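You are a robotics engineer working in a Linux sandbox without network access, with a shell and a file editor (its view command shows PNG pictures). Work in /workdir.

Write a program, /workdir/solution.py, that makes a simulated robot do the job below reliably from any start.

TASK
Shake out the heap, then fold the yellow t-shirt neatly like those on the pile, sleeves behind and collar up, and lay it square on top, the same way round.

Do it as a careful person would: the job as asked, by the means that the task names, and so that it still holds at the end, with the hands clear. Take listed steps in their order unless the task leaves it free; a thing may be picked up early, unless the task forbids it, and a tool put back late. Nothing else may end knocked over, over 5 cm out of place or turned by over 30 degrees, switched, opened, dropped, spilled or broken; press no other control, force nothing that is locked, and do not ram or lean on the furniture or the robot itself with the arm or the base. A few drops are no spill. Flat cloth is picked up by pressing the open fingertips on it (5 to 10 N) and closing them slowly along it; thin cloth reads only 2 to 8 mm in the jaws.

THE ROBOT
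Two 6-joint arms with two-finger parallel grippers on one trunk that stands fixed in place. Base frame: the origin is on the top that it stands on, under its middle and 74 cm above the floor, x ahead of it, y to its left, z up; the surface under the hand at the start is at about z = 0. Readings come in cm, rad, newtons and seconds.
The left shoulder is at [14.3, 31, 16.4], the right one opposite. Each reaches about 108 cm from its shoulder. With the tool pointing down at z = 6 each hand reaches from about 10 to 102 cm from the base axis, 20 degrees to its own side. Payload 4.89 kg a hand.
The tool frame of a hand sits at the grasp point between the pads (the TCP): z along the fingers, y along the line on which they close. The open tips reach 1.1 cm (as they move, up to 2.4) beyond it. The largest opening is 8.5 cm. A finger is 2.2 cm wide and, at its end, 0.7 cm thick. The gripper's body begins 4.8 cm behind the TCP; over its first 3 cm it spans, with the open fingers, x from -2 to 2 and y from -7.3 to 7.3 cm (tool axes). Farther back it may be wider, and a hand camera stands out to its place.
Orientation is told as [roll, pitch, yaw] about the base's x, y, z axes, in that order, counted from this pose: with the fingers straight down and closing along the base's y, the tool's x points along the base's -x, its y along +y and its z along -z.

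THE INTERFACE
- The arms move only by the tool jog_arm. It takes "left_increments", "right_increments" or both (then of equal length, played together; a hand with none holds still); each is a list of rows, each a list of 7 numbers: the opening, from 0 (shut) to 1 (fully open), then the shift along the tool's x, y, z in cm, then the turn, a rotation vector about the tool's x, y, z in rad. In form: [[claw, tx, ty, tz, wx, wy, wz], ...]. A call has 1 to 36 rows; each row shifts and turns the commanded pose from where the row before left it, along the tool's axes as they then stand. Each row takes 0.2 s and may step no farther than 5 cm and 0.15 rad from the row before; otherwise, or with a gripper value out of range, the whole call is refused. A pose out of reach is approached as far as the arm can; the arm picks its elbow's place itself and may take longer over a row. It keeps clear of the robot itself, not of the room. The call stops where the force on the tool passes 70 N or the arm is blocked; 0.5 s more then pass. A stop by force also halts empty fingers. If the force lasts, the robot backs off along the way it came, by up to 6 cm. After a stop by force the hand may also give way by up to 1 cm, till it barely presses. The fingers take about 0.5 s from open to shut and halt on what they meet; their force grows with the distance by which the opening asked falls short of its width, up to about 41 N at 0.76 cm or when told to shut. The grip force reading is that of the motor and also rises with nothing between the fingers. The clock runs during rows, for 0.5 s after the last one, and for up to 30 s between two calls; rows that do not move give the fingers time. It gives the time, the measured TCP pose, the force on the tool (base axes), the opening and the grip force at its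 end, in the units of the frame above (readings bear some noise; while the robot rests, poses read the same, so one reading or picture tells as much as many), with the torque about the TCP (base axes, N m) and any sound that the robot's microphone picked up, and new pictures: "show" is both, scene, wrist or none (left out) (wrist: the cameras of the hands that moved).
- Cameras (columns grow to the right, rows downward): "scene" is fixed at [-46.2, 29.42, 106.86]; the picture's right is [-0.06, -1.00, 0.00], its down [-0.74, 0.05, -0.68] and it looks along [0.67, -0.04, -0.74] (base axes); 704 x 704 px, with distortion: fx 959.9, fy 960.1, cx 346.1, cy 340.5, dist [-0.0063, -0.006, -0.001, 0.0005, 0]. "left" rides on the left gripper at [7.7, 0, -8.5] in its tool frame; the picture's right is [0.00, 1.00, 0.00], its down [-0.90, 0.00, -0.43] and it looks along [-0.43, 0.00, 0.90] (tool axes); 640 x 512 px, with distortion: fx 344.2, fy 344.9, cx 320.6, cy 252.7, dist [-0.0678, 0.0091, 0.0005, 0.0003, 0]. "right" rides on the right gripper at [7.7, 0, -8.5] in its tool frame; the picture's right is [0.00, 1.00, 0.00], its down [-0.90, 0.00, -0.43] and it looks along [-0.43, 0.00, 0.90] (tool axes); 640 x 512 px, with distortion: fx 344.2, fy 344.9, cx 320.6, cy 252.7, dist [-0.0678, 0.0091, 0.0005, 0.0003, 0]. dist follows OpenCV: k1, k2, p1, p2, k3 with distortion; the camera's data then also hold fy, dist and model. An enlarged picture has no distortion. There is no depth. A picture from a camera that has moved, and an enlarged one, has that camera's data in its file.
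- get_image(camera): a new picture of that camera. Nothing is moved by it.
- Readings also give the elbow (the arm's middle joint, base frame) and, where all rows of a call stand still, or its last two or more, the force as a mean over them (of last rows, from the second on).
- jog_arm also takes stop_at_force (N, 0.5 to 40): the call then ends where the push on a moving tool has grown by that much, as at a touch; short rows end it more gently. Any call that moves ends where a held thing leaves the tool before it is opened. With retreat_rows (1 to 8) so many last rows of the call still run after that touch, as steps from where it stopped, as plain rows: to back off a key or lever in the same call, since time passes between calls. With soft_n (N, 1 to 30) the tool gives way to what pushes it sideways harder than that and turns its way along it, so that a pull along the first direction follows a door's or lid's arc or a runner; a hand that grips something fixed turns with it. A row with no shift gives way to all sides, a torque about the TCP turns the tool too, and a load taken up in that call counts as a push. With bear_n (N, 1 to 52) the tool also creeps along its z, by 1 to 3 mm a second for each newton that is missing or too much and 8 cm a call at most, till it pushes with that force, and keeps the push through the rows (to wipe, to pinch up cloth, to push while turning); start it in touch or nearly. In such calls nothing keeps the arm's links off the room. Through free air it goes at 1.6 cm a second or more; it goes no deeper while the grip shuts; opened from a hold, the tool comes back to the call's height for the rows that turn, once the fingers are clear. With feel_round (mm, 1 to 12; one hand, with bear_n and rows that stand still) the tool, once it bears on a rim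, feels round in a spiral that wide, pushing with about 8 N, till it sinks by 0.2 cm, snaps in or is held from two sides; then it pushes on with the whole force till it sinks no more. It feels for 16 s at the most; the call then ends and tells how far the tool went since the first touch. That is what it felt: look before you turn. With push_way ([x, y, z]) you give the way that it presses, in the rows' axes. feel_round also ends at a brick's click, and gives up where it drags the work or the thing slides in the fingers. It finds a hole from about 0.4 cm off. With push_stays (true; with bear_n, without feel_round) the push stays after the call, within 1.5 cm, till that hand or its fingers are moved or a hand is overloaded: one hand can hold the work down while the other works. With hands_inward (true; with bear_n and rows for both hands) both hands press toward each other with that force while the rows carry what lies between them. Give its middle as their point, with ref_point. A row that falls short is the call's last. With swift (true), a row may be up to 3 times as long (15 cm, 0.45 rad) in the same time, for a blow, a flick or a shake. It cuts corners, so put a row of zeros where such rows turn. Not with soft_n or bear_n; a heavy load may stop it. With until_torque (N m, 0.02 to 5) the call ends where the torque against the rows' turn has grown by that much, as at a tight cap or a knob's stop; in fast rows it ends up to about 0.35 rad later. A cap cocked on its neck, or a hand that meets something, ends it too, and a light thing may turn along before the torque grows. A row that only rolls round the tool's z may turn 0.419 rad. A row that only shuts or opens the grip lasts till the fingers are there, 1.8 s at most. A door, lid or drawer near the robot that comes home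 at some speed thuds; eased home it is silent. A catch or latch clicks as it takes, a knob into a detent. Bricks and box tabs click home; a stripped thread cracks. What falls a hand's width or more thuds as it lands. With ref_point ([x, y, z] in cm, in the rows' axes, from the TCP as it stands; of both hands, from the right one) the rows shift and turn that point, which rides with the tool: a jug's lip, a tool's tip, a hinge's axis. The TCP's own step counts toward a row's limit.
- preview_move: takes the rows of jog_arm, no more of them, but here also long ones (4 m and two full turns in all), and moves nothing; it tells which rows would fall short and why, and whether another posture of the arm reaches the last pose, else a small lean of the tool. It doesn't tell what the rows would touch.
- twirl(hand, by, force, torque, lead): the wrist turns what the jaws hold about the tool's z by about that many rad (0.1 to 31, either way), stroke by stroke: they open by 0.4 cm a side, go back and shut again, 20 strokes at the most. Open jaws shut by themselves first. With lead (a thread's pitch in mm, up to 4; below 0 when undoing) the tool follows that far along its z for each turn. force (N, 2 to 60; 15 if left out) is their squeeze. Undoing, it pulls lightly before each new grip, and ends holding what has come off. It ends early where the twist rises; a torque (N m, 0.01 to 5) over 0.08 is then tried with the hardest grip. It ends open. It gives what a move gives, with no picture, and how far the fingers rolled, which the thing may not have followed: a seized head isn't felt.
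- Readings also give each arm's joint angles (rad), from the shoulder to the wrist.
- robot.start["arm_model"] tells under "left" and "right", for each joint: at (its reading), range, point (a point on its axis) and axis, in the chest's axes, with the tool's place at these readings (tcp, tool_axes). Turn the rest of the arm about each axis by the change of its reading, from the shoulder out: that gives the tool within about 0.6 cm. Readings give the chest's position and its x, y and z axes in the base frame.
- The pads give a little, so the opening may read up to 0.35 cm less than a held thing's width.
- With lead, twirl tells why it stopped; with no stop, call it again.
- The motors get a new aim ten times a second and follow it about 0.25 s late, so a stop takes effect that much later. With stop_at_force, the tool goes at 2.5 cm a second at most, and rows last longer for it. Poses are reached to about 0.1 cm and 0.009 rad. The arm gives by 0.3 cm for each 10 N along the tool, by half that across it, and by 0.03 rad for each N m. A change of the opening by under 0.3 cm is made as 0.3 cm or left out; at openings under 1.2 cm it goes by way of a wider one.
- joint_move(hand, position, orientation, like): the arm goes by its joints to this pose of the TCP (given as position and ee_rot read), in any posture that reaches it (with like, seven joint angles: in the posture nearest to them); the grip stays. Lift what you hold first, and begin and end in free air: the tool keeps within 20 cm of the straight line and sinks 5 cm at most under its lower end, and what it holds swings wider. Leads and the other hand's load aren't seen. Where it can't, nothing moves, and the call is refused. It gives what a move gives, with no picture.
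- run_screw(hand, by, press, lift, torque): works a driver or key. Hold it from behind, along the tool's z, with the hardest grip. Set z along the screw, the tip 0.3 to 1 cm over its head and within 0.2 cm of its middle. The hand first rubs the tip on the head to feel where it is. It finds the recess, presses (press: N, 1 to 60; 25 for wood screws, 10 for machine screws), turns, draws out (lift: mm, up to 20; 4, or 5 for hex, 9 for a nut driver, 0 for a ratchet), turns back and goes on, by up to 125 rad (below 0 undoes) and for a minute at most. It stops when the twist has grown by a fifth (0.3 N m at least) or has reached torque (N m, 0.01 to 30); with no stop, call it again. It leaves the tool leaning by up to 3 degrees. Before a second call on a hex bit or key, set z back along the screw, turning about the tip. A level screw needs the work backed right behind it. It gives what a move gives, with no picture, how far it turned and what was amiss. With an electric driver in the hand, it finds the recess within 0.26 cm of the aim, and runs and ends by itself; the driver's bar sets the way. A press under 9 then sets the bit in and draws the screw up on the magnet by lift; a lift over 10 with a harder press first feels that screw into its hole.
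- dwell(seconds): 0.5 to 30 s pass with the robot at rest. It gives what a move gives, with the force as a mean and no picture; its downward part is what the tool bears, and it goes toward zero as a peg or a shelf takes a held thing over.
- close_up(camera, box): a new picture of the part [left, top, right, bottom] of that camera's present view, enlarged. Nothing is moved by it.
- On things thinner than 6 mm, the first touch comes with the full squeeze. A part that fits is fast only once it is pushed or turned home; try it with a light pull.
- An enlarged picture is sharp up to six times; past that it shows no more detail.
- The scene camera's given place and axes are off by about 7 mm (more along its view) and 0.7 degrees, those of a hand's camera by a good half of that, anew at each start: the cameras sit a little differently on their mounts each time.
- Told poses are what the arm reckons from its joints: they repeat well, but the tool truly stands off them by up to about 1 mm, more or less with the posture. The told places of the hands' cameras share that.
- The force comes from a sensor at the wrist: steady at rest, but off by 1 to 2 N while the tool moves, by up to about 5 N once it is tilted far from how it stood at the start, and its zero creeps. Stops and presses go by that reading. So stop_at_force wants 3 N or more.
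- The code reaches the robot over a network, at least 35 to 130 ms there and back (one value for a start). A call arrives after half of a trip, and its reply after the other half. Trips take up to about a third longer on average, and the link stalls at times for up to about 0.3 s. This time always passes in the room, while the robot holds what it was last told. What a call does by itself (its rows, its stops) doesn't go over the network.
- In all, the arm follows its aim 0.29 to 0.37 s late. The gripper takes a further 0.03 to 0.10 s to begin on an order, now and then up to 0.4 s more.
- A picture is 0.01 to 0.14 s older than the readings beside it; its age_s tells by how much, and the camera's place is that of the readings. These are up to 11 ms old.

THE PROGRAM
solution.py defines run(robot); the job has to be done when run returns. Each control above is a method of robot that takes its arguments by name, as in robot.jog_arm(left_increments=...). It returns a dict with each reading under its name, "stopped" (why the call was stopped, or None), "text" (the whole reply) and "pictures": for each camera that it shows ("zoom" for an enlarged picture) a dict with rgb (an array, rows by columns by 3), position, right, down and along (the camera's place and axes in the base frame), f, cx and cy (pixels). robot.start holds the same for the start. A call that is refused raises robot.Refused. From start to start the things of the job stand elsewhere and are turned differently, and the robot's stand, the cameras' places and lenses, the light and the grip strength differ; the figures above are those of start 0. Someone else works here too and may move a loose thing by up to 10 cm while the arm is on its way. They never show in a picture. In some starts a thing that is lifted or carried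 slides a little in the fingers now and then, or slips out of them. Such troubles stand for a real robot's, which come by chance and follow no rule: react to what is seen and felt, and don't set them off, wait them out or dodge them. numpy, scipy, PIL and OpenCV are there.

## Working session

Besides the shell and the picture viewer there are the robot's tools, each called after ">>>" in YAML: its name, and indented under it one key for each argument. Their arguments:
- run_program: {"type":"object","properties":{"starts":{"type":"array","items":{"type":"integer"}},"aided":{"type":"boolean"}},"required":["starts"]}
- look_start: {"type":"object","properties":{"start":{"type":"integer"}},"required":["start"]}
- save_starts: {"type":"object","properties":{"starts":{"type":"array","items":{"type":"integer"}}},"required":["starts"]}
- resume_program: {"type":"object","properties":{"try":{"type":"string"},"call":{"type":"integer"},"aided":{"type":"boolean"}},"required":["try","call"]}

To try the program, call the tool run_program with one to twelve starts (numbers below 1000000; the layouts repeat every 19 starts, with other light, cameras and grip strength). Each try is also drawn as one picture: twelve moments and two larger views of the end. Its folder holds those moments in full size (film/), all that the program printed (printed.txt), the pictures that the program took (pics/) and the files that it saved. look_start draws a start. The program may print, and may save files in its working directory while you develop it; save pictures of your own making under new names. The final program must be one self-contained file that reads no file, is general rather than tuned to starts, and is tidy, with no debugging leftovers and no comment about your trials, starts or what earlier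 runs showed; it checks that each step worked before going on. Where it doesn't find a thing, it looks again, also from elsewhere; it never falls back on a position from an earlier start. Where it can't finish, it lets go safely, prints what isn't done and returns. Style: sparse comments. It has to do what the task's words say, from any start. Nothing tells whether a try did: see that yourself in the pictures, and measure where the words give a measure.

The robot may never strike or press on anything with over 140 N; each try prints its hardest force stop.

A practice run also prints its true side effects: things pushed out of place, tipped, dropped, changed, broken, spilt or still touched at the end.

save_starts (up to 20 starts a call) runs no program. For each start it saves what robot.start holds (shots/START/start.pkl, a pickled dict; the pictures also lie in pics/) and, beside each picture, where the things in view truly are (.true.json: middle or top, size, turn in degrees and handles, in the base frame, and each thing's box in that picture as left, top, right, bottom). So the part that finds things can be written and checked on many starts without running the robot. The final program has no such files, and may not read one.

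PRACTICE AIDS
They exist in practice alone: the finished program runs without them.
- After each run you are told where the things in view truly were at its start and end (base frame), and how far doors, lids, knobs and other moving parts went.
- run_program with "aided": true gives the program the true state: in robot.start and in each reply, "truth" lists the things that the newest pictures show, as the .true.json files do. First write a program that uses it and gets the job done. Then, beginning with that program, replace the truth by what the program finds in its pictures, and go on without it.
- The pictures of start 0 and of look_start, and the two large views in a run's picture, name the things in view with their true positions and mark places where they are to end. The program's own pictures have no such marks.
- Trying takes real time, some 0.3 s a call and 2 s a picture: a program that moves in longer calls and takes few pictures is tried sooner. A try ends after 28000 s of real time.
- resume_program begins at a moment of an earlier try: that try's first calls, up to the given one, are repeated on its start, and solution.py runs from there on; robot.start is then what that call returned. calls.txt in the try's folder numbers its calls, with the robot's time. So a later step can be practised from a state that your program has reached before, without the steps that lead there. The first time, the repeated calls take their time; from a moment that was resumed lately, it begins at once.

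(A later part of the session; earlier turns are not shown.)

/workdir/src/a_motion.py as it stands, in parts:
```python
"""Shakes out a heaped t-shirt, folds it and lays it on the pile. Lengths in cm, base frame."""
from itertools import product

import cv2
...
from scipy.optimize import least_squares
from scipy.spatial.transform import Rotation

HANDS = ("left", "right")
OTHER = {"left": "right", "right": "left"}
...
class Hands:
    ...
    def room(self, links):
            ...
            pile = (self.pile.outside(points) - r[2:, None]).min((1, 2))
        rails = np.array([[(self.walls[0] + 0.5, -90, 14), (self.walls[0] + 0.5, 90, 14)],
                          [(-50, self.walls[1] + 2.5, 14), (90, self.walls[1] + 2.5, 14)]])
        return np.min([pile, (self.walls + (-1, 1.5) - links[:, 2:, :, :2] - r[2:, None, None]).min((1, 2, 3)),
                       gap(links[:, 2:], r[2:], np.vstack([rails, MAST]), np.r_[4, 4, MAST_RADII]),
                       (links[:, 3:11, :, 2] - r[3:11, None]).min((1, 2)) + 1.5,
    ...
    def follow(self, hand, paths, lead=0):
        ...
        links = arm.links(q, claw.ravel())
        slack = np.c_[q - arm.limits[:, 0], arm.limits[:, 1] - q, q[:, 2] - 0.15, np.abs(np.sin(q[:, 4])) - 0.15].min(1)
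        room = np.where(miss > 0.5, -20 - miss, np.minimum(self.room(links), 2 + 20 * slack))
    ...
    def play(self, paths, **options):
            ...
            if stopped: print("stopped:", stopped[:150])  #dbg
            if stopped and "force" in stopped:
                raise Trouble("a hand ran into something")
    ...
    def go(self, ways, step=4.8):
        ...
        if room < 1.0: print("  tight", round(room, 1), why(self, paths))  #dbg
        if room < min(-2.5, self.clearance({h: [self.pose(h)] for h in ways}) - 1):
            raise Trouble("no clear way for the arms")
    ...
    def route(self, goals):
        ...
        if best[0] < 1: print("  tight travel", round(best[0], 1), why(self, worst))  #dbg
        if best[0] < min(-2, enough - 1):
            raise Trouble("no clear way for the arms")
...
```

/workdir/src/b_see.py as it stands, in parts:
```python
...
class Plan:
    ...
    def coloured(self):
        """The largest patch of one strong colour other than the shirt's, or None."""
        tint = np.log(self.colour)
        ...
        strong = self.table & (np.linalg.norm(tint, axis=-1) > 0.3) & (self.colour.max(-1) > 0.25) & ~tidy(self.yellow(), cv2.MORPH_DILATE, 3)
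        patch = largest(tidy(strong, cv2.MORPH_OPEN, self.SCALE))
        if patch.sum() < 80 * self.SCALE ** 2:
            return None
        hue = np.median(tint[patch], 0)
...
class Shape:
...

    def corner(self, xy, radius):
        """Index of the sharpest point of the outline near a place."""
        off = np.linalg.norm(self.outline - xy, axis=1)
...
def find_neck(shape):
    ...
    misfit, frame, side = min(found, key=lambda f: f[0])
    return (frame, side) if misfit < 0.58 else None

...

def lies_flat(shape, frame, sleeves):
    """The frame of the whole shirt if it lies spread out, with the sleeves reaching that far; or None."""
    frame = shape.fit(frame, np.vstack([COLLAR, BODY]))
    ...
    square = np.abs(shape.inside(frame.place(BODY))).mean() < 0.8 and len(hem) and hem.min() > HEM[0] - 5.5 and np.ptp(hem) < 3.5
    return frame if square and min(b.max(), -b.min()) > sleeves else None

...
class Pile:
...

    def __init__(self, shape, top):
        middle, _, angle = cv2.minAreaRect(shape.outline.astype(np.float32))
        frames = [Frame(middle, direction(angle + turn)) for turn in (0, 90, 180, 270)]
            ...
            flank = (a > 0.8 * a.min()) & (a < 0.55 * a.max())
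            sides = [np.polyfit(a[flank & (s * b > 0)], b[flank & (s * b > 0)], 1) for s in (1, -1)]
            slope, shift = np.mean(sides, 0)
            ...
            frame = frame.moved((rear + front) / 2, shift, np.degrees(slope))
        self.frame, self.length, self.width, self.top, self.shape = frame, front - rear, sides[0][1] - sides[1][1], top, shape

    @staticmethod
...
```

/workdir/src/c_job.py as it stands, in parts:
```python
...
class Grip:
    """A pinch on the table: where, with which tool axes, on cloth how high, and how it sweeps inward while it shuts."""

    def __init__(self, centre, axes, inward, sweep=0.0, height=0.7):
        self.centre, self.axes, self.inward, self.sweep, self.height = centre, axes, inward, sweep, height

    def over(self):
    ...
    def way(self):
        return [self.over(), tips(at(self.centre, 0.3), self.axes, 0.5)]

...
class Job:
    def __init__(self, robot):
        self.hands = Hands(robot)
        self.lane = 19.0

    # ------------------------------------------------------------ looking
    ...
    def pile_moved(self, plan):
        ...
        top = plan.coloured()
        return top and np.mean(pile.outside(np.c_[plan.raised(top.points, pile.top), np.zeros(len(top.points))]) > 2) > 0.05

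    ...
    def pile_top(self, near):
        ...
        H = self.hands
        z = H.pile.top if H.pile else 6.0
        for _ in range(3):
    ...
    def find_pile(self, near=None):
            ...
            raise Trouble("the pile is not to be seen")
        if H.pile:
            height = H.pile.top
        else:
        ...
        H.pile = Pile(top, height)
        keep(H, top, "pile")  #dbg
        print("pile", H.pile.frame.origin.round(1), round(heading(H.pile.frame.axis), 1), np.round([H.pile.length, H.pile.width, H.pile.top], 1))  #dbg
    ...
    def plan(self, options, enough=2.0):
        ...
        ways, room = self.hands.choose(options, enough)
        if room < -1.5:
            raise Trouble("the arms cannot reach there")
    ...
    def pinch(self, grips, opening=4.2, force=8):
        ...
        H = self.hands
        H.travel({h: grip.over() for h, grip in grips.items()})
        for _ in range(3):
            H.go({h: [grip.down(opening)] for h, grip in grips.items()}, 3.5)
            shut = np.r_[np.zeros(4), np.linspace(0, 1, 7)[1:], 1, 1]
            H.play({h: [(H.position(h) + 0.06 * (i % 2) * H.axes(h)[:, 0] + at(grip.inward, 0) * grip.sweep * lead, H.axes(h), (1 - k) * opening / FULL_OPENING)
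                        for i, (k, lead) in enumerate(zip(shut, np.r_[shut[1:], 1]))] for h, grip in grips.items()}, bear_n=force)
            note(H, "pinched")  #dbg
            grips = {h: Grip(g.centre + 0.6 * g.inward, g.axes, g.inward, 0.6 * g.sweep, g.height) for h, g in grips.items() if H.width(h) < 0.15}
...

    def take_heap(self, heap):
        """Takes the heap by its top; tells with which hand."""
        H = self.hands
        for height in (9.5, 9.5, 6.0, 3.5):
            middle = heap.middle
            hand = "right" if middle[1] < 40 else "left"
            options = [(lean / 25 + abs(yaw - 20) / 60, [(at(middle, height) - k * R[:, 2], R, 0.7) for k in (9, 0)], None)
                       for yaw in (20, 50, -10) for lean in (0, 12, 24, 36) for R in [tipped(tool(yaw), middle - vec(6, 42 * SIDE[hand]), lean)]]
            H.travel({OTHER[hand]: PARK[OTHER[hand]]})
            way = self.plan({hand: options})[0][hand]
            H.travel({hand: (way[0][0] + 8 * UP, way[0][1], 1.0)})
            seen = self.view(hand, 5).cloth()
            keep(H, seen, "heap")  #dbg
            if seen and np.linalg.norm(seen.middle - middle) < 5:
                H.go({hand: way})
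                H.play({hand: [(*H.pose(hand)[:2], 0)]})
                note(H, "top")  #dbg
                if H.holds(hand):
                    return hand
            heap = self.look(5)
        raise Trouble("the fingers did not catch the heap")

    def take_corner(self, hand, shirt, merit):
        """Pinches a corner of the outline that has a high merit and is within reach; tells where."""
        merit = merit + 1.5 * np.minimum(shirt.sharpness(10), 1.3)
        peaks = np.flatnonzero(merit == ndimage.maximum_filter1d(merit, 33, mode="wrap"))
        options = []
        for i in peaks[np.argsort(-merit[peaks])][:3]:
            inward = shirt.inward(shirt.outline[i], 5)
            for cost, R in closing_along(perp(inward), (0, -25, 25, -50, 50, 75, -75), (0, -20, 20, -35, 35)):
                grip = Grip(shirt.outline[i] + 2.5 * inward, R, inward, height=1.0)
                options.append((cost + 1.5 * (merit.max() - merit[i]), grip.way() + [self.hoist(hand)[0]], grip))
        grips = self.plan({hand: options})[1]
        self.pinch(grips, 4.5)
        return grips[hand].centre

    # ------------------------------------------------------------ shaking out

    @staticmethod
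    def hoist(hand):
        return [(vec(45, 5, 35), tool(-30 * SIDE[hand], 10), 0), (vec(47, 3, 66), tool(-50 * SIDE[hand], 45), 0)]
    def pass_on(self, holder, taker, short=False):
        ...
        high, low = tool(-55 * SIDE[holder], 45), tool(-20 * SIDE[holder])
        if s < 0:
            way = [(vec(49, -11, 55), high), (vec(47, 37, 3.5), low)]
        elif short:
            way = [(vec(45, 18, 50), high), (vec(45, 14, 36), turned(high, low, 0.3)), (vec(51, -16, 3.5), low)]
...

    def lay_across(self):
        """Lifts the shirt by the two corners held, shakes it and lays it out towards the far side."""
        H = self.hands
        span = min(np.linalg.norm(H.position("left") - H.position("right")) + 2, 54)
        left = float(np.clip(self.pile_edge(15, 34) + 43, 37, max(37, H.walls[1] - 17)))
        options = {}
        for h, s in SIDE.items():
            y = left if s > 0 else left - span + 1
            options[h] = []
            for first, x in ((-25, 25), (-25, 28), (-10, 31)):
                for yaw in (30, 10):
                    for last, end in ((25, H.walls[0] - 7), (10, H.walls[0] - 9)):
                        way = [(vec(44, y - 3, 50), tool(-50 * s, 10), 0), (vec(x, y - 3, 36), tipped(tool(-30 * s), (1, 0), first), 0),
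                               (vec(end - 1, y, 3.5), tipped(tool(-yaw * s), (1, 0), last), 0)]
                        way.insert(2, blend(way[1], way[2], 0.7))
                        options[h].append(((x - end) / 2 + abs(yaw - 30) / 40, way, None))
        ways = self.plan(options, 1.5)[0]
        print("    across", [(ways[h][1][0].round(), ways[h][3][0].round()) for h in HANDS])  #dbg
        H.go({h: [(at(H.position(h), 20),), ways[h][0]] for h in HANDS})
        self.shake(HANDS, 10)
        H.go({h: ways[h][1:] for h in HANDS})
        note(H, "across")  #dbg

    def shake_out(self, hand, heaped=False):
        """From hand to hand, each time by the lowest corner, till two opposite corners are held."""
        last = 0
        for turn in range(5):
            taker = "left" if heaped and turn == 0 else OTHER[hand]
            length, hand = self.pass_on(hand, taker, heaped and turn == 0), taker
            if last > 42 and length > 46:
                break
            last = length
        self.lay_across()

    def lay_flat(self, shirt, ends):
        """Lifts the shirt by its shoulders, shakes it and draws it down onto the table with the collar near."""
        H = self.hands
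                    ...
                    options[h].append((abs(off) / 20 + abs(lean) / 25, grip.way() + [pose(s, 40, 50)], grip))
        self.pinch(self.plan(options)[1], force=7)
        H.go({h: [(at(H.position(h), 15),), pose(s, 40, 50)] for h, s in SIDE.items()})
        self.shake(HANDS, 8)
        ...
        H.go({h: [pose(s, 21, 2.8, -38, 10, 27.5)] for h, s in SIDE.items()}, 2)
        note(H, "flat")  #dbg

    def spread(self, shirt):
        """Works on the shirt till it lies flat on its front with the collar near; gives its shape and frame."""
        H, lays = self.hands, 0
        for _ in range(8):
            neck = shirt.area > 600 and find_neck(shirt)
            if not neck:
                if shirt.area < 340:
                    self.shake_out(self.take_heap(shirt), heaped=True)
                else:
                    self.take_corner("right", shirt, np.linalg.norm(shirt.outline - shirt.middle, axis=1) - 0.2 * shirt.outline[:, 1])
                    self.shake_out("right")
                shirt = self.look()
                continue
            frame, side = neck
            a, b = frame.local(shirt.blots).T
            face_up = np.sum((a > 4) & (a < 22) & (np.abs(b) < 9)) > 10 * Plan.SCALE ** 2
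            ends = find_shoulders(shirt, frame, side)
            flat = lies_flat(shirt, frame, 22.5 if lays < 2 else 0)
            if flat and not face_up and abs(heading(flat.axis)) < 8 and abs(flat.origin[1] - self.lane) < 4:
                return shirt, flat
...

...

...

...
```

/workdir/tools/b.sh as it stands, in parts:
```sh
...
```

View /workdir/view/m1.png

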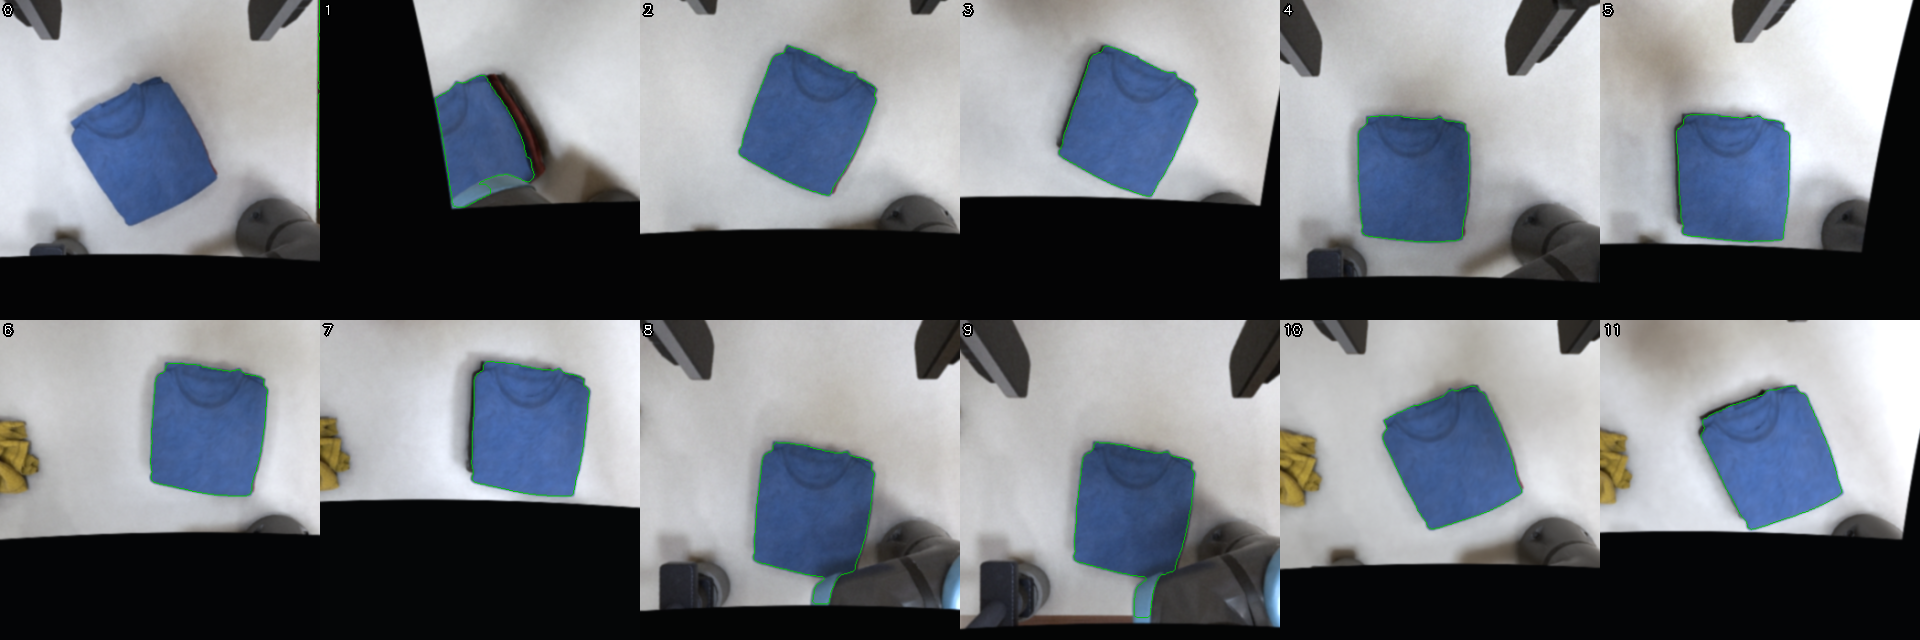

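```bash
cd /workdir; cp -r src /tmp/src_018; python3 - <<'E'
import re
def sub(path, pairs):
    s=open(path).read()
    for a,b in pairs:
        assert s.count(a)==1,(path,a,s.count(a))
        s=s.replace(a,b)
    open(path,'w').write(s)
sub('src/a_motion.py',[
("from itertools import product\n","from itertools import permutations, product\n"),
("from scipy.spatial.transform import Rotation\n","from scipy.spatial.transform import Rotation\nfrom scipy.stats import theilslopes\n"),
("""        rails = np.array([[(self.walls[0] + 0.5, -90, 14), (self.walls[0] + 0.5, 90, 14)],
                          [(-50, self.walls[1] + 2.5, 14), (90, self.walls[1] + 2.5, 14)]])
""","""        x, y = self.walls + (-1.5, 1.5)
        rails = np.array([[(x, -90, 13), (x, 90, 13)], [(x, -90, 17), (x, 90, 17)], [(-50, y, 14), (90, y, 14)]])
"""),
("np.r_[4, 4, MAST_RADII]","np.r_[3, 3, 3, MAST_RADII]"),
("q[:, 2] - 0.15, np.abs","q[:, 2] - 0.15, 2.7 - q[:, 2], np.abs"),
("""            if stopped and "force" in stopped:""","""            if stopped and "force" in stopped and "stop_at_force" not in options:"""),
("if room < min(-2.5, self","if room < min(-1.5, self"),
("if best[0] < min(-2, enough - 1):","if best[0] < min(-1.5, enough - 1):"),
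])
sub('src/dbg.py',[
("""    rails = np.array([[(H.walls[0] + .5, -90, 14), (H.walls[0] + .5, 90, 14)], [(-50, H.walls[1] + 2.5, 14), (90, H.walls[1] + 2.5, 14)]])""",
"""    x, y = H.walls + (-1.5, 1.5)
    rails = np.array([[(x, -90, 13), (x, 90, 13)], [(x, -90, 17), (x, 90, 17)], [(-50, y, 14), (90, y, 14)]])"""),
("rails, vec(4, 4))","rails, vec(3, 3, 3))"),
("""print("    truth H", t["own_corners"][:2], "S", t["own_corners"][2:], "N", t["neck"], "open", t["lies_open"], "top", t["top_z"])""",
 """print("    truth H", t["own_corners"][:2], "S", t["own_corners"][2:], "N", t["neck"], "open", t["lies_open"], "top", t["top_z"], *(("box", t["corners"]) if t["lies_open"] < 0.33 and t["centre"][2] > 6 else ()))"""),
])
sub('src/b_see.py',[
('''        """The largest patch of one strong colour other than the shirt's, or None."""''','''        """The largest garment-sized patch of one strong colour other than the shirt's, or None."""'''),
("""        patch = largest(tidy(strong, cv2.MORPH_OPEN, self.SCALE))
        if patch.sum() < 80 * self.SCALE ** 2:
""","""        _, labels, stats, _ = cv2.connectedComponentsWithStats(tidy(strong, cv2.MORPH_OPEN, 2 * self.SCALE).astype(np.uint8))
        patch = largest((stats[:, 2:4].max(1) < 40 * self.SCALE)[labels])
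        if patch.sum() < 60 * self.SCALE ** 2:
"""),
("""    def corner(self, xy, radius):
""","""    def corners(self):
        sharpness = self.sharpness(10)
        return self.outline[(sharpness > 0.6) & (sharpness == ndimage.maximum_filter1d(sharpness, 25, mode="wrap"))]

    def corner(self, xy, radius):
"""),
("misfit < 0.58","misfit < 0.52"),
("def lies_flat(shape, frame, sleeves):\n    \"\"\"The frame of the whole shirt if it lies spread out, with the sleeves reaching that far; or None.\"\"\"","def lies_flat(shape, frame):\n    \"\"\"The frame of the whole shirt if it lies spread out with both sleeves showing, or None.\"\"\""),
("min(b.max(), -b.min()) > sleeves else None","min(b.max(), -b.min()) > HEM[1] + 2 else None"),
("""    def __init__(self, shape, top):
        middle""","""    RIM = 0.5  # the rounded, shaded edge that the colour patch leaves out

    def __init__(self, shape):
        middle"""),
("np.polyfit(a[flank & (s * b > 0)], b[flank & (s * b > 0)], 1) for s in (1, -1)]","theilslopes(b[flank & (s * b > 0)], a[flank & (s * b > 0)])[:2] for s in (1, -1)]"),
("        self.frame, self.length, self.width, self.top, self.shape = frame, front - rear, sides[0][1] - sides[1][1], top, shape\n",
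 "        self.frame, self.shape, self.top = frame, shape, shape.plan.z + 1.5 * self.RIM\n        self.length, self.width = front - rear + 2 * self.RIM, sides[0][1] - sides[1][1] + 2 * self.RIM\n"),
])
s=open('src/c_job.py').read()
def between(a,b,new):
    global s
    i=s.index(a); j=s.index(b,i) if b else len(s)
    s=s[:i]+new+s[j:]
def rep(a,b):
    global s
    assert s.count(a)==1,(a,s.count(a)); s=s.replace(a,b)
rep("""on cloth how high, and how it sweeps inward while it shuts.\"\"\"

    def __init__(self, centre, axes, inward, sweep=0.0, height=0.7):
        self.centre, self.axes, self.inward, self.sweep, self.height = centre, axes, inward, sweep, height
""","""how it sweeps inward while it shuts, and how high the cloth and its support are.\"\"\"

    def __init__(self, centre, axes, inward, sweep=0.0, height=0.7, floor=0.0):
        self.centre, self.axes, self.inward, self.sweep, self.height, self.floor = centre, axes, inward, sweep, height, floor
""")
rep("A pinch on the table: where","A pinch from above: where")
rep("tips(at(self.centre, 0.3), self.axes, 0.5)","tips(at(self.centre, self.floor + 0.3), self.axes, 0.5)")
rep("        self.lane = 19.0\n","        self.lane, self.laid = 19.0, np.zeros((2, 2))\n")
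rep("np.c_[plan.raised(top.points, pile.top), np","np.c_[plan.raised(top.points, pile.shape.plan.z), np")
rep("z = H.pile.top if H.pile else 6.0","z = H.pile.shape.plan.z if H.pile else 6.0")
between("        if H.pile:\n            height = H.pile.top","        keep(H, top, \"pile\")","""        if not H.pile:
            H.travel({"right": (H.position("right") + vec(6, 17, 0), H.axes("right"), 1.0)})
            aside = self.view("right", top.plan.z).coloured()
            if not aside or np.linalg.norm(aside.middle - top.middle) > 5:
                raise Trouble("the pile is not to be seen from two sides")
            top = Plan(top.plan.picture, height_of(top, aside), H.walls).coloured() or top
        H.pile = Pile(top)
""")
rep("if room < -1.5:","if room < -0.3:")
rep("""            H.play({h: [(H.position(h) + 0.06 * (i % 2)""","""            rows = {h: [(H.position(h) + 0.06 * (i % 2)""")
rep("""for h, grip in grips.items()}, bear_n=force)
""","""for h, grip in grips.items()}
            if not H.play(rows, bear_n=force):
                H.play({h: [H.pose(h)[:2] + (0,)] for h in grips})
""")
between("    def take_heap(self, heap):","    # ------------------------------------------------------------ shaking out",'''    def take_heap(self, heap):
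        """Takes the heap by its top, or presses on it and pinches if it is low; tells with which hand."""
        H = self.hands
        for _ in range(4):
            middle = heap.middle
            hand = "right" if middle[1] < 28 else "left"
            tools = [(lean / 25 + abs(yaw - 20) / 60, tipped(tool(yaw), middle - vec(6, 42 * SIDE[hand]), lean))
                     for yaw, lean in product((20, 50, -10, -40), (0, 12, 24, 36))]
            floor = H.pile.top * (H.pile.outside(at(middle, 0)) < 2)
            H.travel({OTHER[hand]: PARK[OTHER[hand]]})
            way = self.plan({hand: [(cost, [(at(middle, floor + 9.5) - k * R[:, 2], R, 0.7) for k in (9, 0)], None) for cost, R in tools]})[0][hand]
            H.travel({hand: (way[0][0] + 8 * UP, way[0][1], 1.0)})
            seen = self.view(hand, 5).cloth()
            keep(H, seen, "heap")  #dbg
            if seen and np.linalg.norm(seen.middle - middle) < 5:
                H.go({hand: way})
                H.play({hand: [(*H.pose(hand)[:2], 0)]})
                note(H, "top")  #dbg
                if not H.holds(hand):
                    grips = [(cost, Grip(middle, R, vec(0, 0), height=floor + 4, floor=floor)) for cost, R in tools]
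                    self.pinch(self.plan({hand: [(cost, grip.way(), grip) for cost, grip in grips]})[1], force=6)
                return hand
            heap = self.look(5)
        raise Trouble("the heap does not stay where it was seen")

    def corner_options(self, hand, shirt, corner, extra=0.0):
        inward = shirt.inward(corner, 5)
        tools = closing_along(perp(inward), (0, -25, 25, -50, 50, 75, -75), (0, -20, 20, -35, 35))
        grips = [(cost + extra, Grip(corner + 2.5 * inward, R, inward, height=1.0)) for cost, R in tools]
        return [(cost, grip.way() + [(vec(45, 20 * SIDE[hand], 35), *self.hoist(hand)[0][1:])], grip) for cost, grip in grips]

    def take_corner(self, hand, shirt, merit):
        """Pinches a corner of the outline that has a high merit and is within reach; tells where."""
        merit = merit + 1.5 * np.minimum(shirt.sharpness(10), 1.3)
        peaks = np.flatnonzero(merit == ndimage.maximum_filter1d(merit, 33, mode="wrap"))
        options = [o for i in peaks[np.argsort(-merit[peaks])][:3]
                   for o in self.corner_options(hand, shirt, shirt.outline[i], 1.5 * (merit.max() - merit[i]))]
        grips = self.plan({hand: options})[1]
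        self.pinch(grips, 4.5)
        return grips[hand].centre

    def take_pair(self, shirt):
        """Pinches two corners far apart, but not the two that the shirt was last laid by; tells whether there were such."""
        pairs = [np.array(pair) for pair in permutations(shirt.corners(), 2) if pair[0][1] > pair[1][1] + 10]
        spans = [np.linalg.norm(pair[0] - pair[1]) * (np.linalg.norm(pair - self.laid, axis=1).max() > 8) for pair in pairs]
        for i in np.argsort(spans)[::-1][:4]:
            if spans[i] < max(42, max(spans) - 5):
                break
            try:
                grips = self.plan({h: self.corner_options(h, shirt, corner) for h, corner in zip(HANDS, pairs[i])})[1]
            except Trouble:
                continue
            print("    pair", pairs[i].round(1).tolist(), round(spans[i], 1))  #dbg
            self.pinch(grips, 4.5)
            return True
        return False

''')
between("    def lay_across(self):","    def lay_flat(self",'''    def lay_across(self):
        """Lifts the shirt by the two corners held, draws it taut, shakes it and lays it out towards the far side."""
        H = self.hands
        span = min(np.linalg.norm(H.position("left") - H.position("right")), 52)
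        left = float(np.clip(self.pile_edge(15, 34) + 43, 37, max(37, H.walls[1] - 17)))
        H.go({h: [(at(H.position(h), 20),), (vec(44, left - 3 - span * (s < 0), 50), tool(-50 * s, 10), 0)] for h, s in SIDE.items()})
        H.play(H.trace({"right": [(vec(44, left - 58, 50),)]}, 1), stop_at_force=4)
        note(H, "taut")  #dbg
        span = H.position("left")[1] - H.position("right")[1] - 1
        self.shake(HANDS, 10)
        options = {}
        for h, s in SIDE.items():
            y, end = left - span * (s < 0), H.walls[0] - 10.5
            options[h] = []
            for (first, x), yaw, last in product(((-25, 25), (-25, 28), (-10, 31)), (30, 10), (25, 10)):
                near = tipped(tool(-30 * s), (1, 0), first)
                way = [(vec(x, y - 3, 37), near, 0), (vec(x + 2, y - 3, 30), near, 0), (vec(end, y, 3.5), tipped(tool(-yaw * s), (1, 0), last), 0)]
                way.insert(2, blend(way[1], way[2], 0.7))
                options[h].append(((x - 25) / 2 + abs(yaw - 30) / 40 + abs(last - 25) / 30, way, None))
        H.go(self.plan(options, 1.5)[0])
        note(H, "across")  #dbg
        self.laid = np.array([H.position(h)[:2] for h in HANDS])

    def shake_out(self, hand):
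        """From the corner that this hand holds to the lowest one, till the two lie far apart; then out onto the table."""
        for _ in range(3):
            if self.pass_on(hand, OTHER[hand]) > 39:
                break
            hand = OTHER[hand]
        self.lay_across()

''')
between("    def spread(self, shirt):","    # ------------------------------------------------------------ folding",'''    def spread(self, shirt):
        """Works on the shirt till it lies flat on its front with the collar near; gives its shape and frame."""
        H, by_shoulders = self.hands, False
        for _ in range(8):
            neck = shirt.area > 600 and find_neck(shirt)
            face_up = ends = None
            if neck:
                frame, side = neck
                a, b = frame.local(shirt.blots).T
                face_up = np.sum((a > 4) & (a < 22) & (np.abs(b) < 9)) > 8 * Plan.SCALE ** 2
                flat = not face_up and lies_flat(shirt, frame)
                if flat and abs(heading(flat.axis)) < 8 and abs(flat.origin[1] - self.lane) < 4:
                    return shirt, flat
                ends = not face_up and not by_shoulders and find_shoulders(shirt, frame, side)
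            by_shoulders = bool(ends) and self.lay_flat(shirt, ends)
            if by_shoulders:
                pass
            elif face_up:
                # Which hand holds which sleeve decides the face that comes to lie up.
                side = side or -1
                hand = "left" if side < 0 else "right"
                self.take_corner(hand, shirt, -np.linalg.norm(shirt.outline - frame.place(mirrored(CUFF, side)), axis=1))
                self.shake_out(hand)
            elif self.take_pair(shirt):
                self.lay_across()
            elif shirt.area < 340 or H.pile.outside(at(shirt.middle, 0)) < 2:
                self.pass_on(self.take_heap(shirt), "left", short=True)
                self.shake_out("left")
            else:
                self.take_corner("left", shirt, np.linalg.norm(shirt.outline - shirt.middle, axis=1) + 0.2 * shirt.outline[:, 1])
                self.shake_out("left")
            shirt = self.look()
        raise Trouble("the shirt would not lie flat")

''')
rep('''draws it down onto the table with the collar near."""''','''draws it down with the collar near; tells whether they were in reach."""''')
rep("""        self.pinch(self.plan(options)[1], force=7)
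""","""        try:
            grips = self.plan(options)[1]
        except Trouble:
            return False
        self.pinch(grips, force=7)
""")
rep("""        note(H, "flat")  #dbg
""","""        note(H, "flat")  #dbg
        return True
""")
rep("""        edges = {True: shirt.outline[np.argmax(np.where(a < 26, b, 0))], False: frame.place((hem, s * b[np.abs(a - hem) < 1].max()))}
""","""        tip = np.argmax(np.where(a < 26, b, 0))
        cuff = [(0.5 * k, shirt.outline[np.argmax(np.where((a < 26) & (a >= a[tip] + k), b, 0))]) for k in (0, 2, 4.5)]
        edges = {True: cuff, False: [(0, frame.place((hem, s * b[np.abs(a - hem) < 1].max())))]}
""")
rep("""            for (cost, R, sweep), inset in product(tools, (1.0, 2.5) if sleeve else (1.0,)):
                grip = Grip(edges[sleeve] - (inset + (1.2 if sweep == 0 else 0)) * out, R, -out, sweep)
""","""            for (cost, R, sweep), (extra, edge) in product(tools, edges[sleeve]):
                grip = Grip(edge - (1.0 if sweep else 2.2) * out, R, -out, sweep)
""")
rep("+ 0.7 * (inset - 1), grip.way()","+ extra, grip.way()")
rep("line = self.hands.pile.width / 2 - 1.75","line = self.hands.pile.width / 2 - 1.85")
rep("""            frame = shirt.fit(frame, COLLAR[np.abs(COLLAR[:, 1]) < 8] if s > 0 else np.vstack([COLLAR[COLLAR[:, 1] > -8], BODY[BODY[:, 1] > 0]])) if s < 0 else frame
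""","""            if s < 0:
                frame = shirt.fit(frame, np.vstack([COLLAR[COLLAR[:, 1] > -8], BODY[BODY[:, 1] > 0]]))
""")
rep("abs(np.ptp(a) - H.pile.length + 2) > 4.5 or np.ptp(b) > H.pile.width + 2.5","abs(np.ptp(a) - H.pile.length + 2) > 4.5 or np.ptp(b) > H.pile.width + 2")
rep("front, rear = pile.length / 2, 1.8 - pile.length / 2","front, rear = pile.length / 2, 2.1 - pile.length / 2")
between("    def stacked_well(self):",None,'''    def check_stack(self):
        H, pile = self.hands, self.hands.pile
        H.travel({"left": PARK["left"], "right": (vec(38, -14, 40), tool(10, -5), 1.0)})
        shirt = self.view(self.aim(["right"], pile.frame.origin, pile.top + 45), pile.top + 1.5).cloth()
        if not shirt:
            raise Trouble("the shirt is not on the pile")
        keep(H, shirt, "end")  #dbg
        seen = np.percentile(pile.frame.local(shirt.outline), [1, 99], axis=0)
        off = seen - np.outer((-0.5, 0.5), (pile.length, pile.width))
        print("    edges off (rear, right / front, left)", off.round(1).tolist(), "fill", round(shirt.area / np.prod(seen[1] - seen[0]), 2))  #dbg
        if np.abs(off).max() > 2.5:
            raise Trouble("the shirt does not lie square on the pile")

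    # ------------------------------------------------------------ the whole job

    def let_go(self):
        """Lowers what is held to the table before the hands open."""
        H = self.hands
        high = [h for h in HANDS if H.holds(h) and H.position(h)[2] > 12]
        try:
            if high:
                H.go({h: [(vec(46, H.position(h)[1], H.position(h)[2]),), (vec(48, H.position(h)[1], 8),)] for h in high})
        except Trouble:
            pass
        self.withdraw()

    def attempt(self, keep_hold):
        H = self.hands
        holders = [h for h in HANDS if H.holds(h)]
        if holders and keep_hold:
            self.shake_out(holders[0])
        else:
            self.let_go()
        shirt, frame = self.fold_sides(*self.spread(self.look() if H.pile else self.survey()))
        self.stack(self.fold_up(shirt, frame), frame)
        self.check_stack()


def run(robot):
    job, reason = Job(robot), ""
    for _ in range(8):
        try:
            job.attempt("slipped" in reason)
            print("The yellow shirt lies folded on the pile.")
            return
        except (Trouble, robot.Refused) as trouble:
            reason = str(trouble)
            print("Trying again:", reason)
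            note(job.hands, "trouble")  #dbg
            if job.hands.now["time_s"] > 330: break  #dbg
    print("Not done: the shirt is not folded on the pile, because", reason)
    job.let_go()
''')
open('src/c_job.py','w').write(s)
E
sed -i 's/stacked_well/check_stack/g' tools/dry.py
sed -i 's/def lay_flat(self,\*a):\n//; s/J.lay_flat(self,\*a); st\[/r=J.lay_flat(self,*a); st[/; s/st\[.cloth.\]=st\[.G.\].place(full)$/&; return r/' tools/dry.py
tools/b.sh; python3 /tmp/t4.py; (python3 tools/dry.py -q 0 1 2 3 4 5 6 7 8 > /tmp/d1.txt 2>&1 &  python3 tools/dry.py -q 9 10 11 12 13 14 15 16 17 18 > /tmp/d2.txt 2>&1; wait); cat /tmp/d1.txt /tmp/d2.txt | cut -c1-170
```

```text
0 [array([ 24., -16.,  50.]), array([ 34., -54.,  50.])] [ 22.8 -16.1] [23.  20.6] 15.6
3 [array([ 29., -22.,  50.]), array([35., -5., 50.])] [ 28.3 -20.5] [20.6 23.2] 5.5
6 [array([ 20., -15.,  50.]), array([26.,  2., 50.])] [ 17.8 -14.3] [23.  20.3] 5.5
11 [array([ 32., -27.,  50.]), array([ 38., -10.,  50.])] [ 30.4 -27.6] [20.8 23.2] 5.7
17 [array([ 18., -22.,  50.]), array([ 15., -21.,  50.])] [ 15.1 -21.2] [20.9 24.2] 3.9
18 [array([ 26., -22.,  50.]), array([32., -5., 50.])] [ 25.3 -21.3] [23.  20.7] 5.1
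===== 0
@0 survey walls [64.  75.2]
@0 survey pile [ 22.8 -15.4] 31.0 [25.4 22.6  6.5]
@83 fold_side     choose: room -0.1 cost 5.3
@83 fold_side   tight 0.5 (0.5, 'left', 'rail', 'box', 2)
@83 fold_side   tight -0.1 (-0.1, 'arms', 'w2-w3', 7)
@83 fold_side   tight 0.5 (0.5, 'arms', 'up-cam', 6)
@96 fold_side     choose: room 0.5 cost 2.7
@96 fold_side   tight 0.6 (0.6, 'right', 'rail', 'box', 2)
@96 fold_side   tight 0.5 (0.5, 'right', 'rail', 'box', 3)
@96 fold_side   tight 0.6 (0.6, 'right', 'rail', 'box', 3)
@123 stack pile [ 22.9 -15.4] 31.0 [25.4 22.6  6.5]
@142 check_stack The yellow shirt lies folded on the pile.
@142 check_stack time 145 cpu 9
===== 1
@0 survey walls [64.  65.3]
@0 survey pile [ 18.  -17.6] 7.8 [25.2 22.4  7. ]
@80 fold_side     choose: room 0.5 cost 5.5
@80 fold_side   tight 0.5 (0.5, 'left', 'rail', 'box', 2)
@80 fold_side   tight 0.5 (0.5, 'left', 'rail', 'box', 10)
@80 fold_side   tight 0.6 (0.6, 'left', 'rail', 'box', 3)
@92 fold_side     choose: room 0.5 cost 2.7
@92 fold_side   tight 0.6 (0.6, 'right', 'rail', 'box', 2)
@92 fold_side   tight 0.6 (0.6, 'right', 'rail', 'box', 2)
@92 fold_side   tight 0.6 (0.6, 'right', 'rail', 'box', 3)
@120 stack pile [ 18.  -17.6] 8.1 [25.2 22.4  7. ]
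@139 check_stack The yellow shirt lies folded on the pile.
@139 check_stack time 142 cpu 8
===== 2
@0 survey walls [64.  75.2]
@0 survey pile [ 22.5 -14.1] -27.2 [25.3 22.6  6.6]
@83 fold_side     choose: room -0.9 cost 3.1
@83 fold_side Trying again: the arms cannot reach there
@84 fold_side     choose: room -0.9 cost 3.1
@84 fold_side Trying again: the arms cannot reach there
@84 fold_side     choose: room -0.9 cost 3.1
@84 fold_side Trying again: the arms cannot reach there
@85 fold_side     choose: room -0.9 cost 3.1
@85 fold_side Trying again: the arms cannot reach there
@86 fold_side     choose: room -0.9 cost 3.1
@86 fold_side Trying again: the arms cannot reach there
@87 fold_side     choose: room -0.9 cost 3.1
@87 fold_side Trying again: the arms cannot reach there
@88 fold_side     choose: room -0.9 cost 3.1
@88 fold_side Trying again: the arms cannot reach there
@88 fold_side     choose: room -0.9 cost 3.1
@88 fold_side Trying again: the arms cannot reach there
@88 fold_side Not done: the shirt is not folded on the pile, because the arms cannot reach there
@88 fold_side time 88 cpu 19
===== 3
@0 survey walls [64.  65.3]
@0 survey pile [ 28.7 -20.3] -23.0 [25.3 22.5  6.7]
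@82 fold_side     choose: room 0.3 cost 3.8
@82 fold_side   tight 0.6 (0.6, 'left', 'rail', 'box', 2)
@82 fold_side   tight 0.2 (0.2, 'arms', 'w2-box', 7)
@82 fold_side   tight 0.4 (0.4, 'arms', 'up-w2', 3)
@95 fold_side     choose: room 0.5 cost 2.7
@95 fold_side   tight 0.6 (0.6, 'right', 'rail', 'box', 2)
@95 fold_side   tight 0.6 (0.6, 'right', 'rail', 'box', 2)
@95 fold_side   tight 0.6 (0.6, 'right', 'rail', 'box', 3)
@122 stack pile [ 28.6 -20.3] -23.2 [25.3 22.5  6.7]
@142 check_stack The yellow shirt lies folded on the pile.
@142 check_stack time 145 cpu 9
===== 4
@0 survey walls [64.  65.3]
@0 survey pile [ 25.8 -21.8] 11.8 [25.3 22.5  6.7]
@82 fold_side     choose: room 0.5 cost 5.3
@82 fold_side   tight 0.6 (0.6, 'left', 'rail', 'box', 2)
@82 fold_side   tight 0.5 (0.5, 'left', 'rail', 'box', 7)
@82 fold_side   tight 0.6 (0.6, 'left', 'rail', 'box', 3)
@94 fold_side     choose: room 0.5 cost 2.7
@94 fold_side   tight 0.6 (0.6, 'right', 'rail', 'box', 2)
@94 fold_side   tight 0.6 (0.6, 'right', 'rail', 'box', 3)
@94 fold_side   tight 0.6 (0.6, 'right', 'rail', 'box', 3)
@94 fold_side   tight travel 0.5 (0.5, 'arms', 'w3-w2', 0)
@121 stack pile [ 25.8 -21.8] 11.9 [25.4 22.5  6.7]
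@140 check_stack The yellow shirt lies folded on the pile.
@140 check_stack time 143 cpu 9
===== 5
@0 survey walls [64.  65.3]
@0 survey pile [ 25.9 -28. ] -14.9 [25.3 22.5  6.7]
@82 fold_side     choose: room 0.2 cost 3.1
@82 fold_side   tight 0.6 (0.6, 'left', 'rail', 'box', 2)
@82 fold_side   tight 0.1 (0.1, 'arms', 'w2-box', 7)
@82 fold_side   tight 0.3 (0.3, 'arms', 'up-cam', 6)
@95 fold_side     choose: room 0.5 cost 2.7
@95 fold_side   tight 0.6 (0.6, 'right', 'rail', 'box', 2)
@95 fold_side   tight 0.6 (0.6, 'right', 'rail', 'box', 3)
@95 fold_side   tight 0.6 (0.6, 'right', 'rail', 'box', 3)
@95 fold_side   tight travel 0.8 (0.8, 'right', 'rail', 'palm', 0)
@123 stack pile [ 26. -28.] -14.9 [25.4 22.5  6.7]
@143 check_stack The yellow shirt lies folded on the pile.
@143 check_stack time 146 cpu 9
===== 6
@0 survey walls [64.  65.3]
@0 survey pile [ 18.8 -14.4] -0.8 [25.1 22.3  7. ]
@80 fold_side     choose: room -0.4 cost 4.8
@80 fold_side Trying again: the arms cannot reach there
@80 fold_side     choose: room -0.4 cost 4.8
@80 fold_side Trying again: the arms cannot reach there
@81 fold_side     choose: room -0.4 cost 4.8
@81 fold_side Trying again: the arms cannot reach there
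@82 fold_side     choose: room -0.4 cost 4.8
@82 fold_side Trying again: the arms cannot reach there
@83 fold_side     choose: room -0.4 cost 4.8
@83 fold_side Trying again: the arms cannot reach there
@84 fold_side     choose: room -0.4 cost 4.8
@84 fold_side Trying again: the arms cannot reach there
@84 fold_side     choose: room -0.4 cost 4.8
@84 fold_side Trying again: the arms cannot reach there
@85 fold_side     choose: room -0.4 cost 4.8
@85 fold_side Trying again: the arms cannot reach there
@85 fold_side Not done: the shirt is not folded on the pile, because the arms cannot reach there
@85 fold_side time 85 cpu 20
===== 7
@0 survey walls [64.  55.5]
@0 survey pile [ 30. -30.] 20.1 [25.4 22.6  6.6]
@79 fold_side     choose: room 0.2 cost 3.1
@79 fold_side   tight 0.6 (0.6, 'left', 'rail', 'box', 2)
@79 fold_side   tight 0.1 (0.1, 'arms', 'w2-box', 7)
@79 fold_side   tight 0.3 (0.3, 'arms', 'up-cam', 6)
@92 fold_side     choose: room 0.5 cost 2.7
@92 fold_side   tight 0.6 (0.6, 'right', 'rail', 'box', 2)
@92 fold_side   tight 0.6 (0.6, 'right', 'rail', 'box', 3)
@92 fold_side   tight 0.6 (0.6, 'right', 'rail', 'box', 3)
@92 fold_side   tight travel 0.8 (0.8, 'right', 'rail', 'palm', 0)
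@120 stack pile [ 30. -30.] 20.2 [25.3 22.6  6.6]
@120 stack     choose: room 0.4 cost 2.8
@120 stack   tight 0.4 (0.4, 'arms', 'tips-sh', 3)
@140 check_stack The yellow shirt lies folded on the pile.
@140 check_stack time 143 cpu 9
===== 8
@0 survey walls [64.  65.3]
@0 survey pile [ 22.1 -19.1] 15.1 [25.2 22.4  6.9]
@82 fold_side     choose: room 0.5 cost 4.5
@82 fold_side   tight 0.6 (0.6, 'left', 'rail', 'box', 2)
@82 fold_side   tight 0.5 (0.5, 'left', 'rail', 'box', 11)
@82 fold_side   tight 0.5 (0.5, 'left', 'rail', 'box', 5)
@95 fold_side     choose: room 0.5 cost 2.7
@95 fold_side   tight 0.6 (0.6, 'right', 'rail', 'box', 2)
@95 fold_side   tight 0.6 (0.6, 'right', 'rail', 'box', 8)
@95 fold_side   tight 0.6 (0.6, 'right', 'rail', 'box', 3)
@122 stack pile [ 22.2 -19.1] 15.1 [25.2 22.4  6.9]
@142 check_stack The yellow shirt lies folded on the pile.
@142 check_stack time 144 cpu 8
===== 9
@0 survey walls [64.  55.5]
@0 survey pile [ 19.9 -28. ] -25.1 [25.2 22.4  6.8]
@80 fold_side     choose: room 0.5 cost 3.8
@80 fold_side   tight 0.6 (0.6, 'left', 'rail', 'box', 2)
@80 fold_side   tight 0.5 (0.5, 'left', 'rail', 'box', 11)
@80 fold_side   tight 0.6 (0.6, 'left', 'rail', 'box', 5)
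@93 fold_side     choose: room 0.5 cost 2.7
@93 fold_side   tight 0.6 (0.6, 'right', 'rail', 'box', 2)
@93 fold_side   tight 0.6 (0.6, 'right', 'rail', 'box', 3)
@93 fold_side   tight 0.6 (0.6, 'right', 'rail', 'box', 3)
@93 fold_side   tight travel 0.8 (0.8, 'right', 'rail', 'palm', 0)
@121 stack pile [ 19.9 -28. ] -25.0 [25.2 22.5  6.8]
@141 check_stack The yellow shirt lies folded on the pile.
@141 check_stack time 144 cpu 9
===== 10
@0 survey walls [64.  55.5]
@0 survey pile [ 24.8 -22.9] -9.2 [25.3 22.5  6.7]
@79 fold_side     choose: room 0.2 cost 3.1
@79 fold_side   tight 0.5 (0.5, 'right', 'pile', 'heel', 2)
@79 fold_side   tight 0.1 (0.1, 'arms', 'w2-box', 7)
@79 fold_side   tight 0.3 (0.3, 'arms', 'up-cam', 6)
@92 fold_side     choose: room 0.5 cost 2.7
@92 fold_side   tight 0.6 (0.6, 'right', 'rail', 'box', 2)
@92 fold_side   tight 0.6 (0.6, 'right', 'rail', 'box', 3)
@92 fold_side   tight 0.6 (0.6, 'right', 'rail', 'box', 3)
@92 fold_side   tight travel 0.8 (0.8, 'right', 'rail', 'palm', 0)
@120 stack pile [ 24.8 -22.9] -9.0 [25.4 22.5  6.7]
@139 check_stack The yellow shirt lies folded on the pile.
@139 check_stack time 142 cpu 8
===== 11
@0 survey walls [64.  55.5]
@0 survey pile [ 30.8 -27.8] -6.0 [25.2 22.4  7. ]
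@79 fold_side     choose: room 0.5 cost 3.8
@79 fold_side   tight 0.6 (0.6, 'left', 'rail', 'box', 2)
@79 fold_side   tight 0.5 (0.5, 'left', 'rail', 'box', 11)
@79 fold_side   tight 0.6 (0.6, 'left', 'rail', 'box', 5)
@92 fold_side     choose: room 0.5 cost 2.7
@92 fold_side   tight 0.6 (0.6, 'right', 'rail', 'box', 2)
@92 fold_side   tight 0.6 (0.6, 'right', 'rail', 'box', 3)
@92 fold_side   tight 0.6 (0.6, 'right', 'rail', 'box', 3)
@92 fold_side   tight travel 0.8 (0.8, 'right', 'rail', 'palm', 0)
@120 stack pile [ 30.8 -27.8] -5.9 [25.1 22.4  7. ]
@140 check_stack The yellow shirt lies folded on the pile.
@140 check_stack time 143 cpu 9
===== 12
@0 survey walls [64.  55.5]
@0 survey pile [ 29.8 -22.2] 30.9 [25.3 22.5  6.8]
@79 fold_side     choose: room 0.5 cost 3.8
@79 fold_side   tight 0.5 (0.5, 'right', 'pile', 'heel', 2)
@79 fold_side   tight 0.6 (0.6, 'left', 'rail', 'box', 3)
@79 fold_side   tight 0.6 (0.6, 'left', 'rail', 'palm', 5)
@92 fold_side     choose: room 0.5 cost 2.7
@92 fold_side   tight travel 0.8 (0.8, 'left', 'wall', 'w1', 7)
@92 fold_side   tight 0.6 (0.6, 'right', 'rail', 'box', 2)
@92 fold_side   tight 0.6 (0.6, 'right', 'rail', 'box', 3)
@92 fold_side   tight 0.6 (0.6, 'right', 'rail', 'box', 3)
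@92 fold_side   tight travel 0.5 (0.5, 'arms', 'w3-w2', 0)
@118 stack pile [ 29.7 -22.2] 31.1 [25.2 22.4  6.8]
@137 check_stack The yellow shirt lies folded on the pile.
@137 check_stack time 140 cpu 9
===== 13
@0 survey walls [64.  55.5]
@0 survey pile [ 31.5 -23.2] 4.0 [25.4 22.6  6.6]
@79 fold_side     choose: room 0.2 cost 3.1
@79 fold_side   tight 0.6 (0.6, 'left', 'rail', 'box', 2)
@79 fold_side   tight 0.1 (0.1, 'arms', 'w2-box', 7)
@79 fold_side   tight 0.4 (0.4, 'arms', 'up-cam', 6)
@92 fold_side     choose: room 0.5 cost 2.7
@92 fold_side   tight 0.6 (0.6, 'right', 'rail', 'box', 2)
@92 fold_side   tight 0.6 (0.6, 'right', 'rail', 'box', 3)
@92 fold_side   tight 0.6 (0.6, 'right', 'rail', 'box', 3)
@92 fold_side   tight travel 0.8 (0.8, 'right', 'rail', 'palm', 0)
@120 stack pile [ 31.5 -23.2] 3.9 [25.4 22.6  6.6]
@140 check_stack The yellow shirt lies folded on the pile.
@140 check_stack time 143 cpu 9
===== 14
@0 survey walls [64.  55.5]
@0 survey pile [ 14.8 -19.7] -5.9 [25.4 22.6  6.6]
@79 fold_side     choose: room 0.5 cost 4.5
@79 fold_side   tight 0.6 (0.6, 'left', 'rail', 'box', 2)
@79 fold_side   tight 0.5 (0.5, 'left', 'rail', 'box', 11)
@79 fold_side   tight 0.5 (0.5, 'left', 'rail', 'box', 5)
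@92 fold_side     choose: room 0.5 cost 2.7
@92 fold_side   tight travel 0.5 (0.5, 'left', 'wall', 'w1', 7)
@92 fold_side   tight 0.6 (0.6, 'right', 'rail', 'box', 2)
@92 fold_side   tight 0.6 (0.6, 'right', 'rail', 'box', 3)
@92 fold_side   tight 0.6 (0.6, 'right', 'rail', 'box', 3)
@92 fold_side   tight travel 0.6 (0.6, 'arms', 'w3-w2', 0)
@119 stack pile [ 14.8 -19.7] -5.9 [25.4 22.6  6.6]
@138 check_stack The yellow shirt lies folded on the pile.
@138 check_stack time 143 cpu 9
===== 15
@0 survey walls [64.  65.3]
@0 survey pile [ 27.5 -25.4] 20.8 [25.3 22.4  6.8]
@82 fold_side     choose: room 0.2 cost 3.1
@82 fold_side   tight 0.6 (0.6, 'left', 'rail', 'box', 2)
@82 fold_side   tight 0.1 (0.1, 'arms', 'w2-box', 7)
@82 fold_side   tight 0.3 (0.3, 'arms', 'up-cam', 6)
@95 fold_side     choose: room 0.5 cost 2.7
@95 fold_side   tight 0.6 (0.6, 'right', 'rail', 'box', 2)
@95 fold_side   tight 0.6 (0.6, 'right', 'rail', 'box', 3)
@95 fold_side   tight 0.6 (0.6, 'right', 'rail', 'box', 3)
@95 fold_side   tight travel 0.8 (0.8, 'right', 'rail', 'palm', 0)
@123 stack pile [ 27.4 -25.4] 21.1 [25.2 22.4  6.8]
@142 check_stack The yellow shirt lies folded on the pile.
@142 check_stack time 145 cpu 9
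===== 16
@0 survey walls [64.  65.3]
@0 survey pile [ 21.5 -21.6] -4.1 [25.1 22.4  7. ]
@82 fold_side     choose: room 0.0 cost 4.1
@82 fold_side   tight 0.4 (0.4, 'left', 'rail', 'box', 2)
@82 fold_side   tight 0.1 (0.1, 'arms', 'w2-w3', 9)
@82 fold_side   tight 0.3 (0.3, 'left', 'rail', 'box', 5)
@95 fold_side     choose: room 0.5 cost 2.7
@95 fold_side   tight 0.6 (0.6, 'right', 'rail', 'box', 2)
@95 fold_side   tight 0.6 (0.6, 'right', 'rail', 'box', 3)
@95 fold_side   tight 0.6 (0.6, 'right', 'rail', 'box', 3)
@95 fold_side   tight travel 0.8 (0.8, 'right', 'rail', 'palm', 0)
@123 stack pile [ 21.4 -21.6] -4.0 [25.1 22.4  7. ]
@143 check_stack The yellow shirt lies folded on the pile.
@143 check_stack time 146 cpu 9
===== 17
@0 survey walls [64.  55.5]
@0 survey pile [ 15.6 -21.4] -9.0 [25.2 22.4  7. ]
@79 fold_side     choose: room 0.2 cost 3.1
@79 fold_side   tight 0.5 (0.5, 'right', 'pile', 'heel', 2)
@79 fold_side   tight 0.1 (0.1, 'arms', 'w2-box', 7)
@79 fold_side   tight 0.2 (0.2, 'arms', 'up-cam', 6)
@92 fold_side     choose: room 0.5 cost 2.7
@92 fold_side   tight 0.6 (0.6, 'right', 'rail', 'box', 2)
@92 fold_side   tight 0.6 (0.6, 'right', 'rail', 'box', 3)
@92 fold_side   tight 0.6 (0.6, 'right', 'rail', 'box', 3)
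@92 fold_side   tight travel 0.8 (0.8, 'right', 'rail', 'palm', 0)
@120 stack pile [ 15.7 -21.4] -9.1 [25.2 22.4  7. ]
@140 check_stack The yellow shirt lies folded on the pile.
@140 check_stack time 143 cpu 8
===== 18
@0 survey walls [64.  55.5]
@0 survey pile [ 25.6 -21. ] 23.9 [25.2 22.3  7. ]
@79 fold_side     choose: room -0.5 cost 2.3
@79 fold_side Trying again: the arms cannot reach there
@80 fold_side     choose: room -0.5 cost 2.3
@80 fold_side Trying again: the arms cannot reach there
@81 fold_side     choose: room -0.5 cost 2.3
@81 fold_side Trying again: the arms cannot reach there
@81 fold_side     choose: room -0.5 cost 2.3
@81 fold_side Trying again: the arms cannot reach there
@82 fold_side     choose: room -0.5 cost 2.3
@82 fold_side Trying again: the arms cannot reach there
@83 fold_side     choose: room -0.5 cost 2.3
@83 fold_side Trying again: the arms cannot reach there
@84 fold_side     choose: room -0.5 cost 2.3
@84 fold_side Trying again: the arms cannot reach there
@85 fold_side     choose: room -0.5 cost 2.3
@85 fold_side Trying again: the arms cannot reach there
@85 fold_side Not done: the shirt is not folded on the pile, because the arms cannot reach there
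@85 fold_side time 85 cpu 17
```

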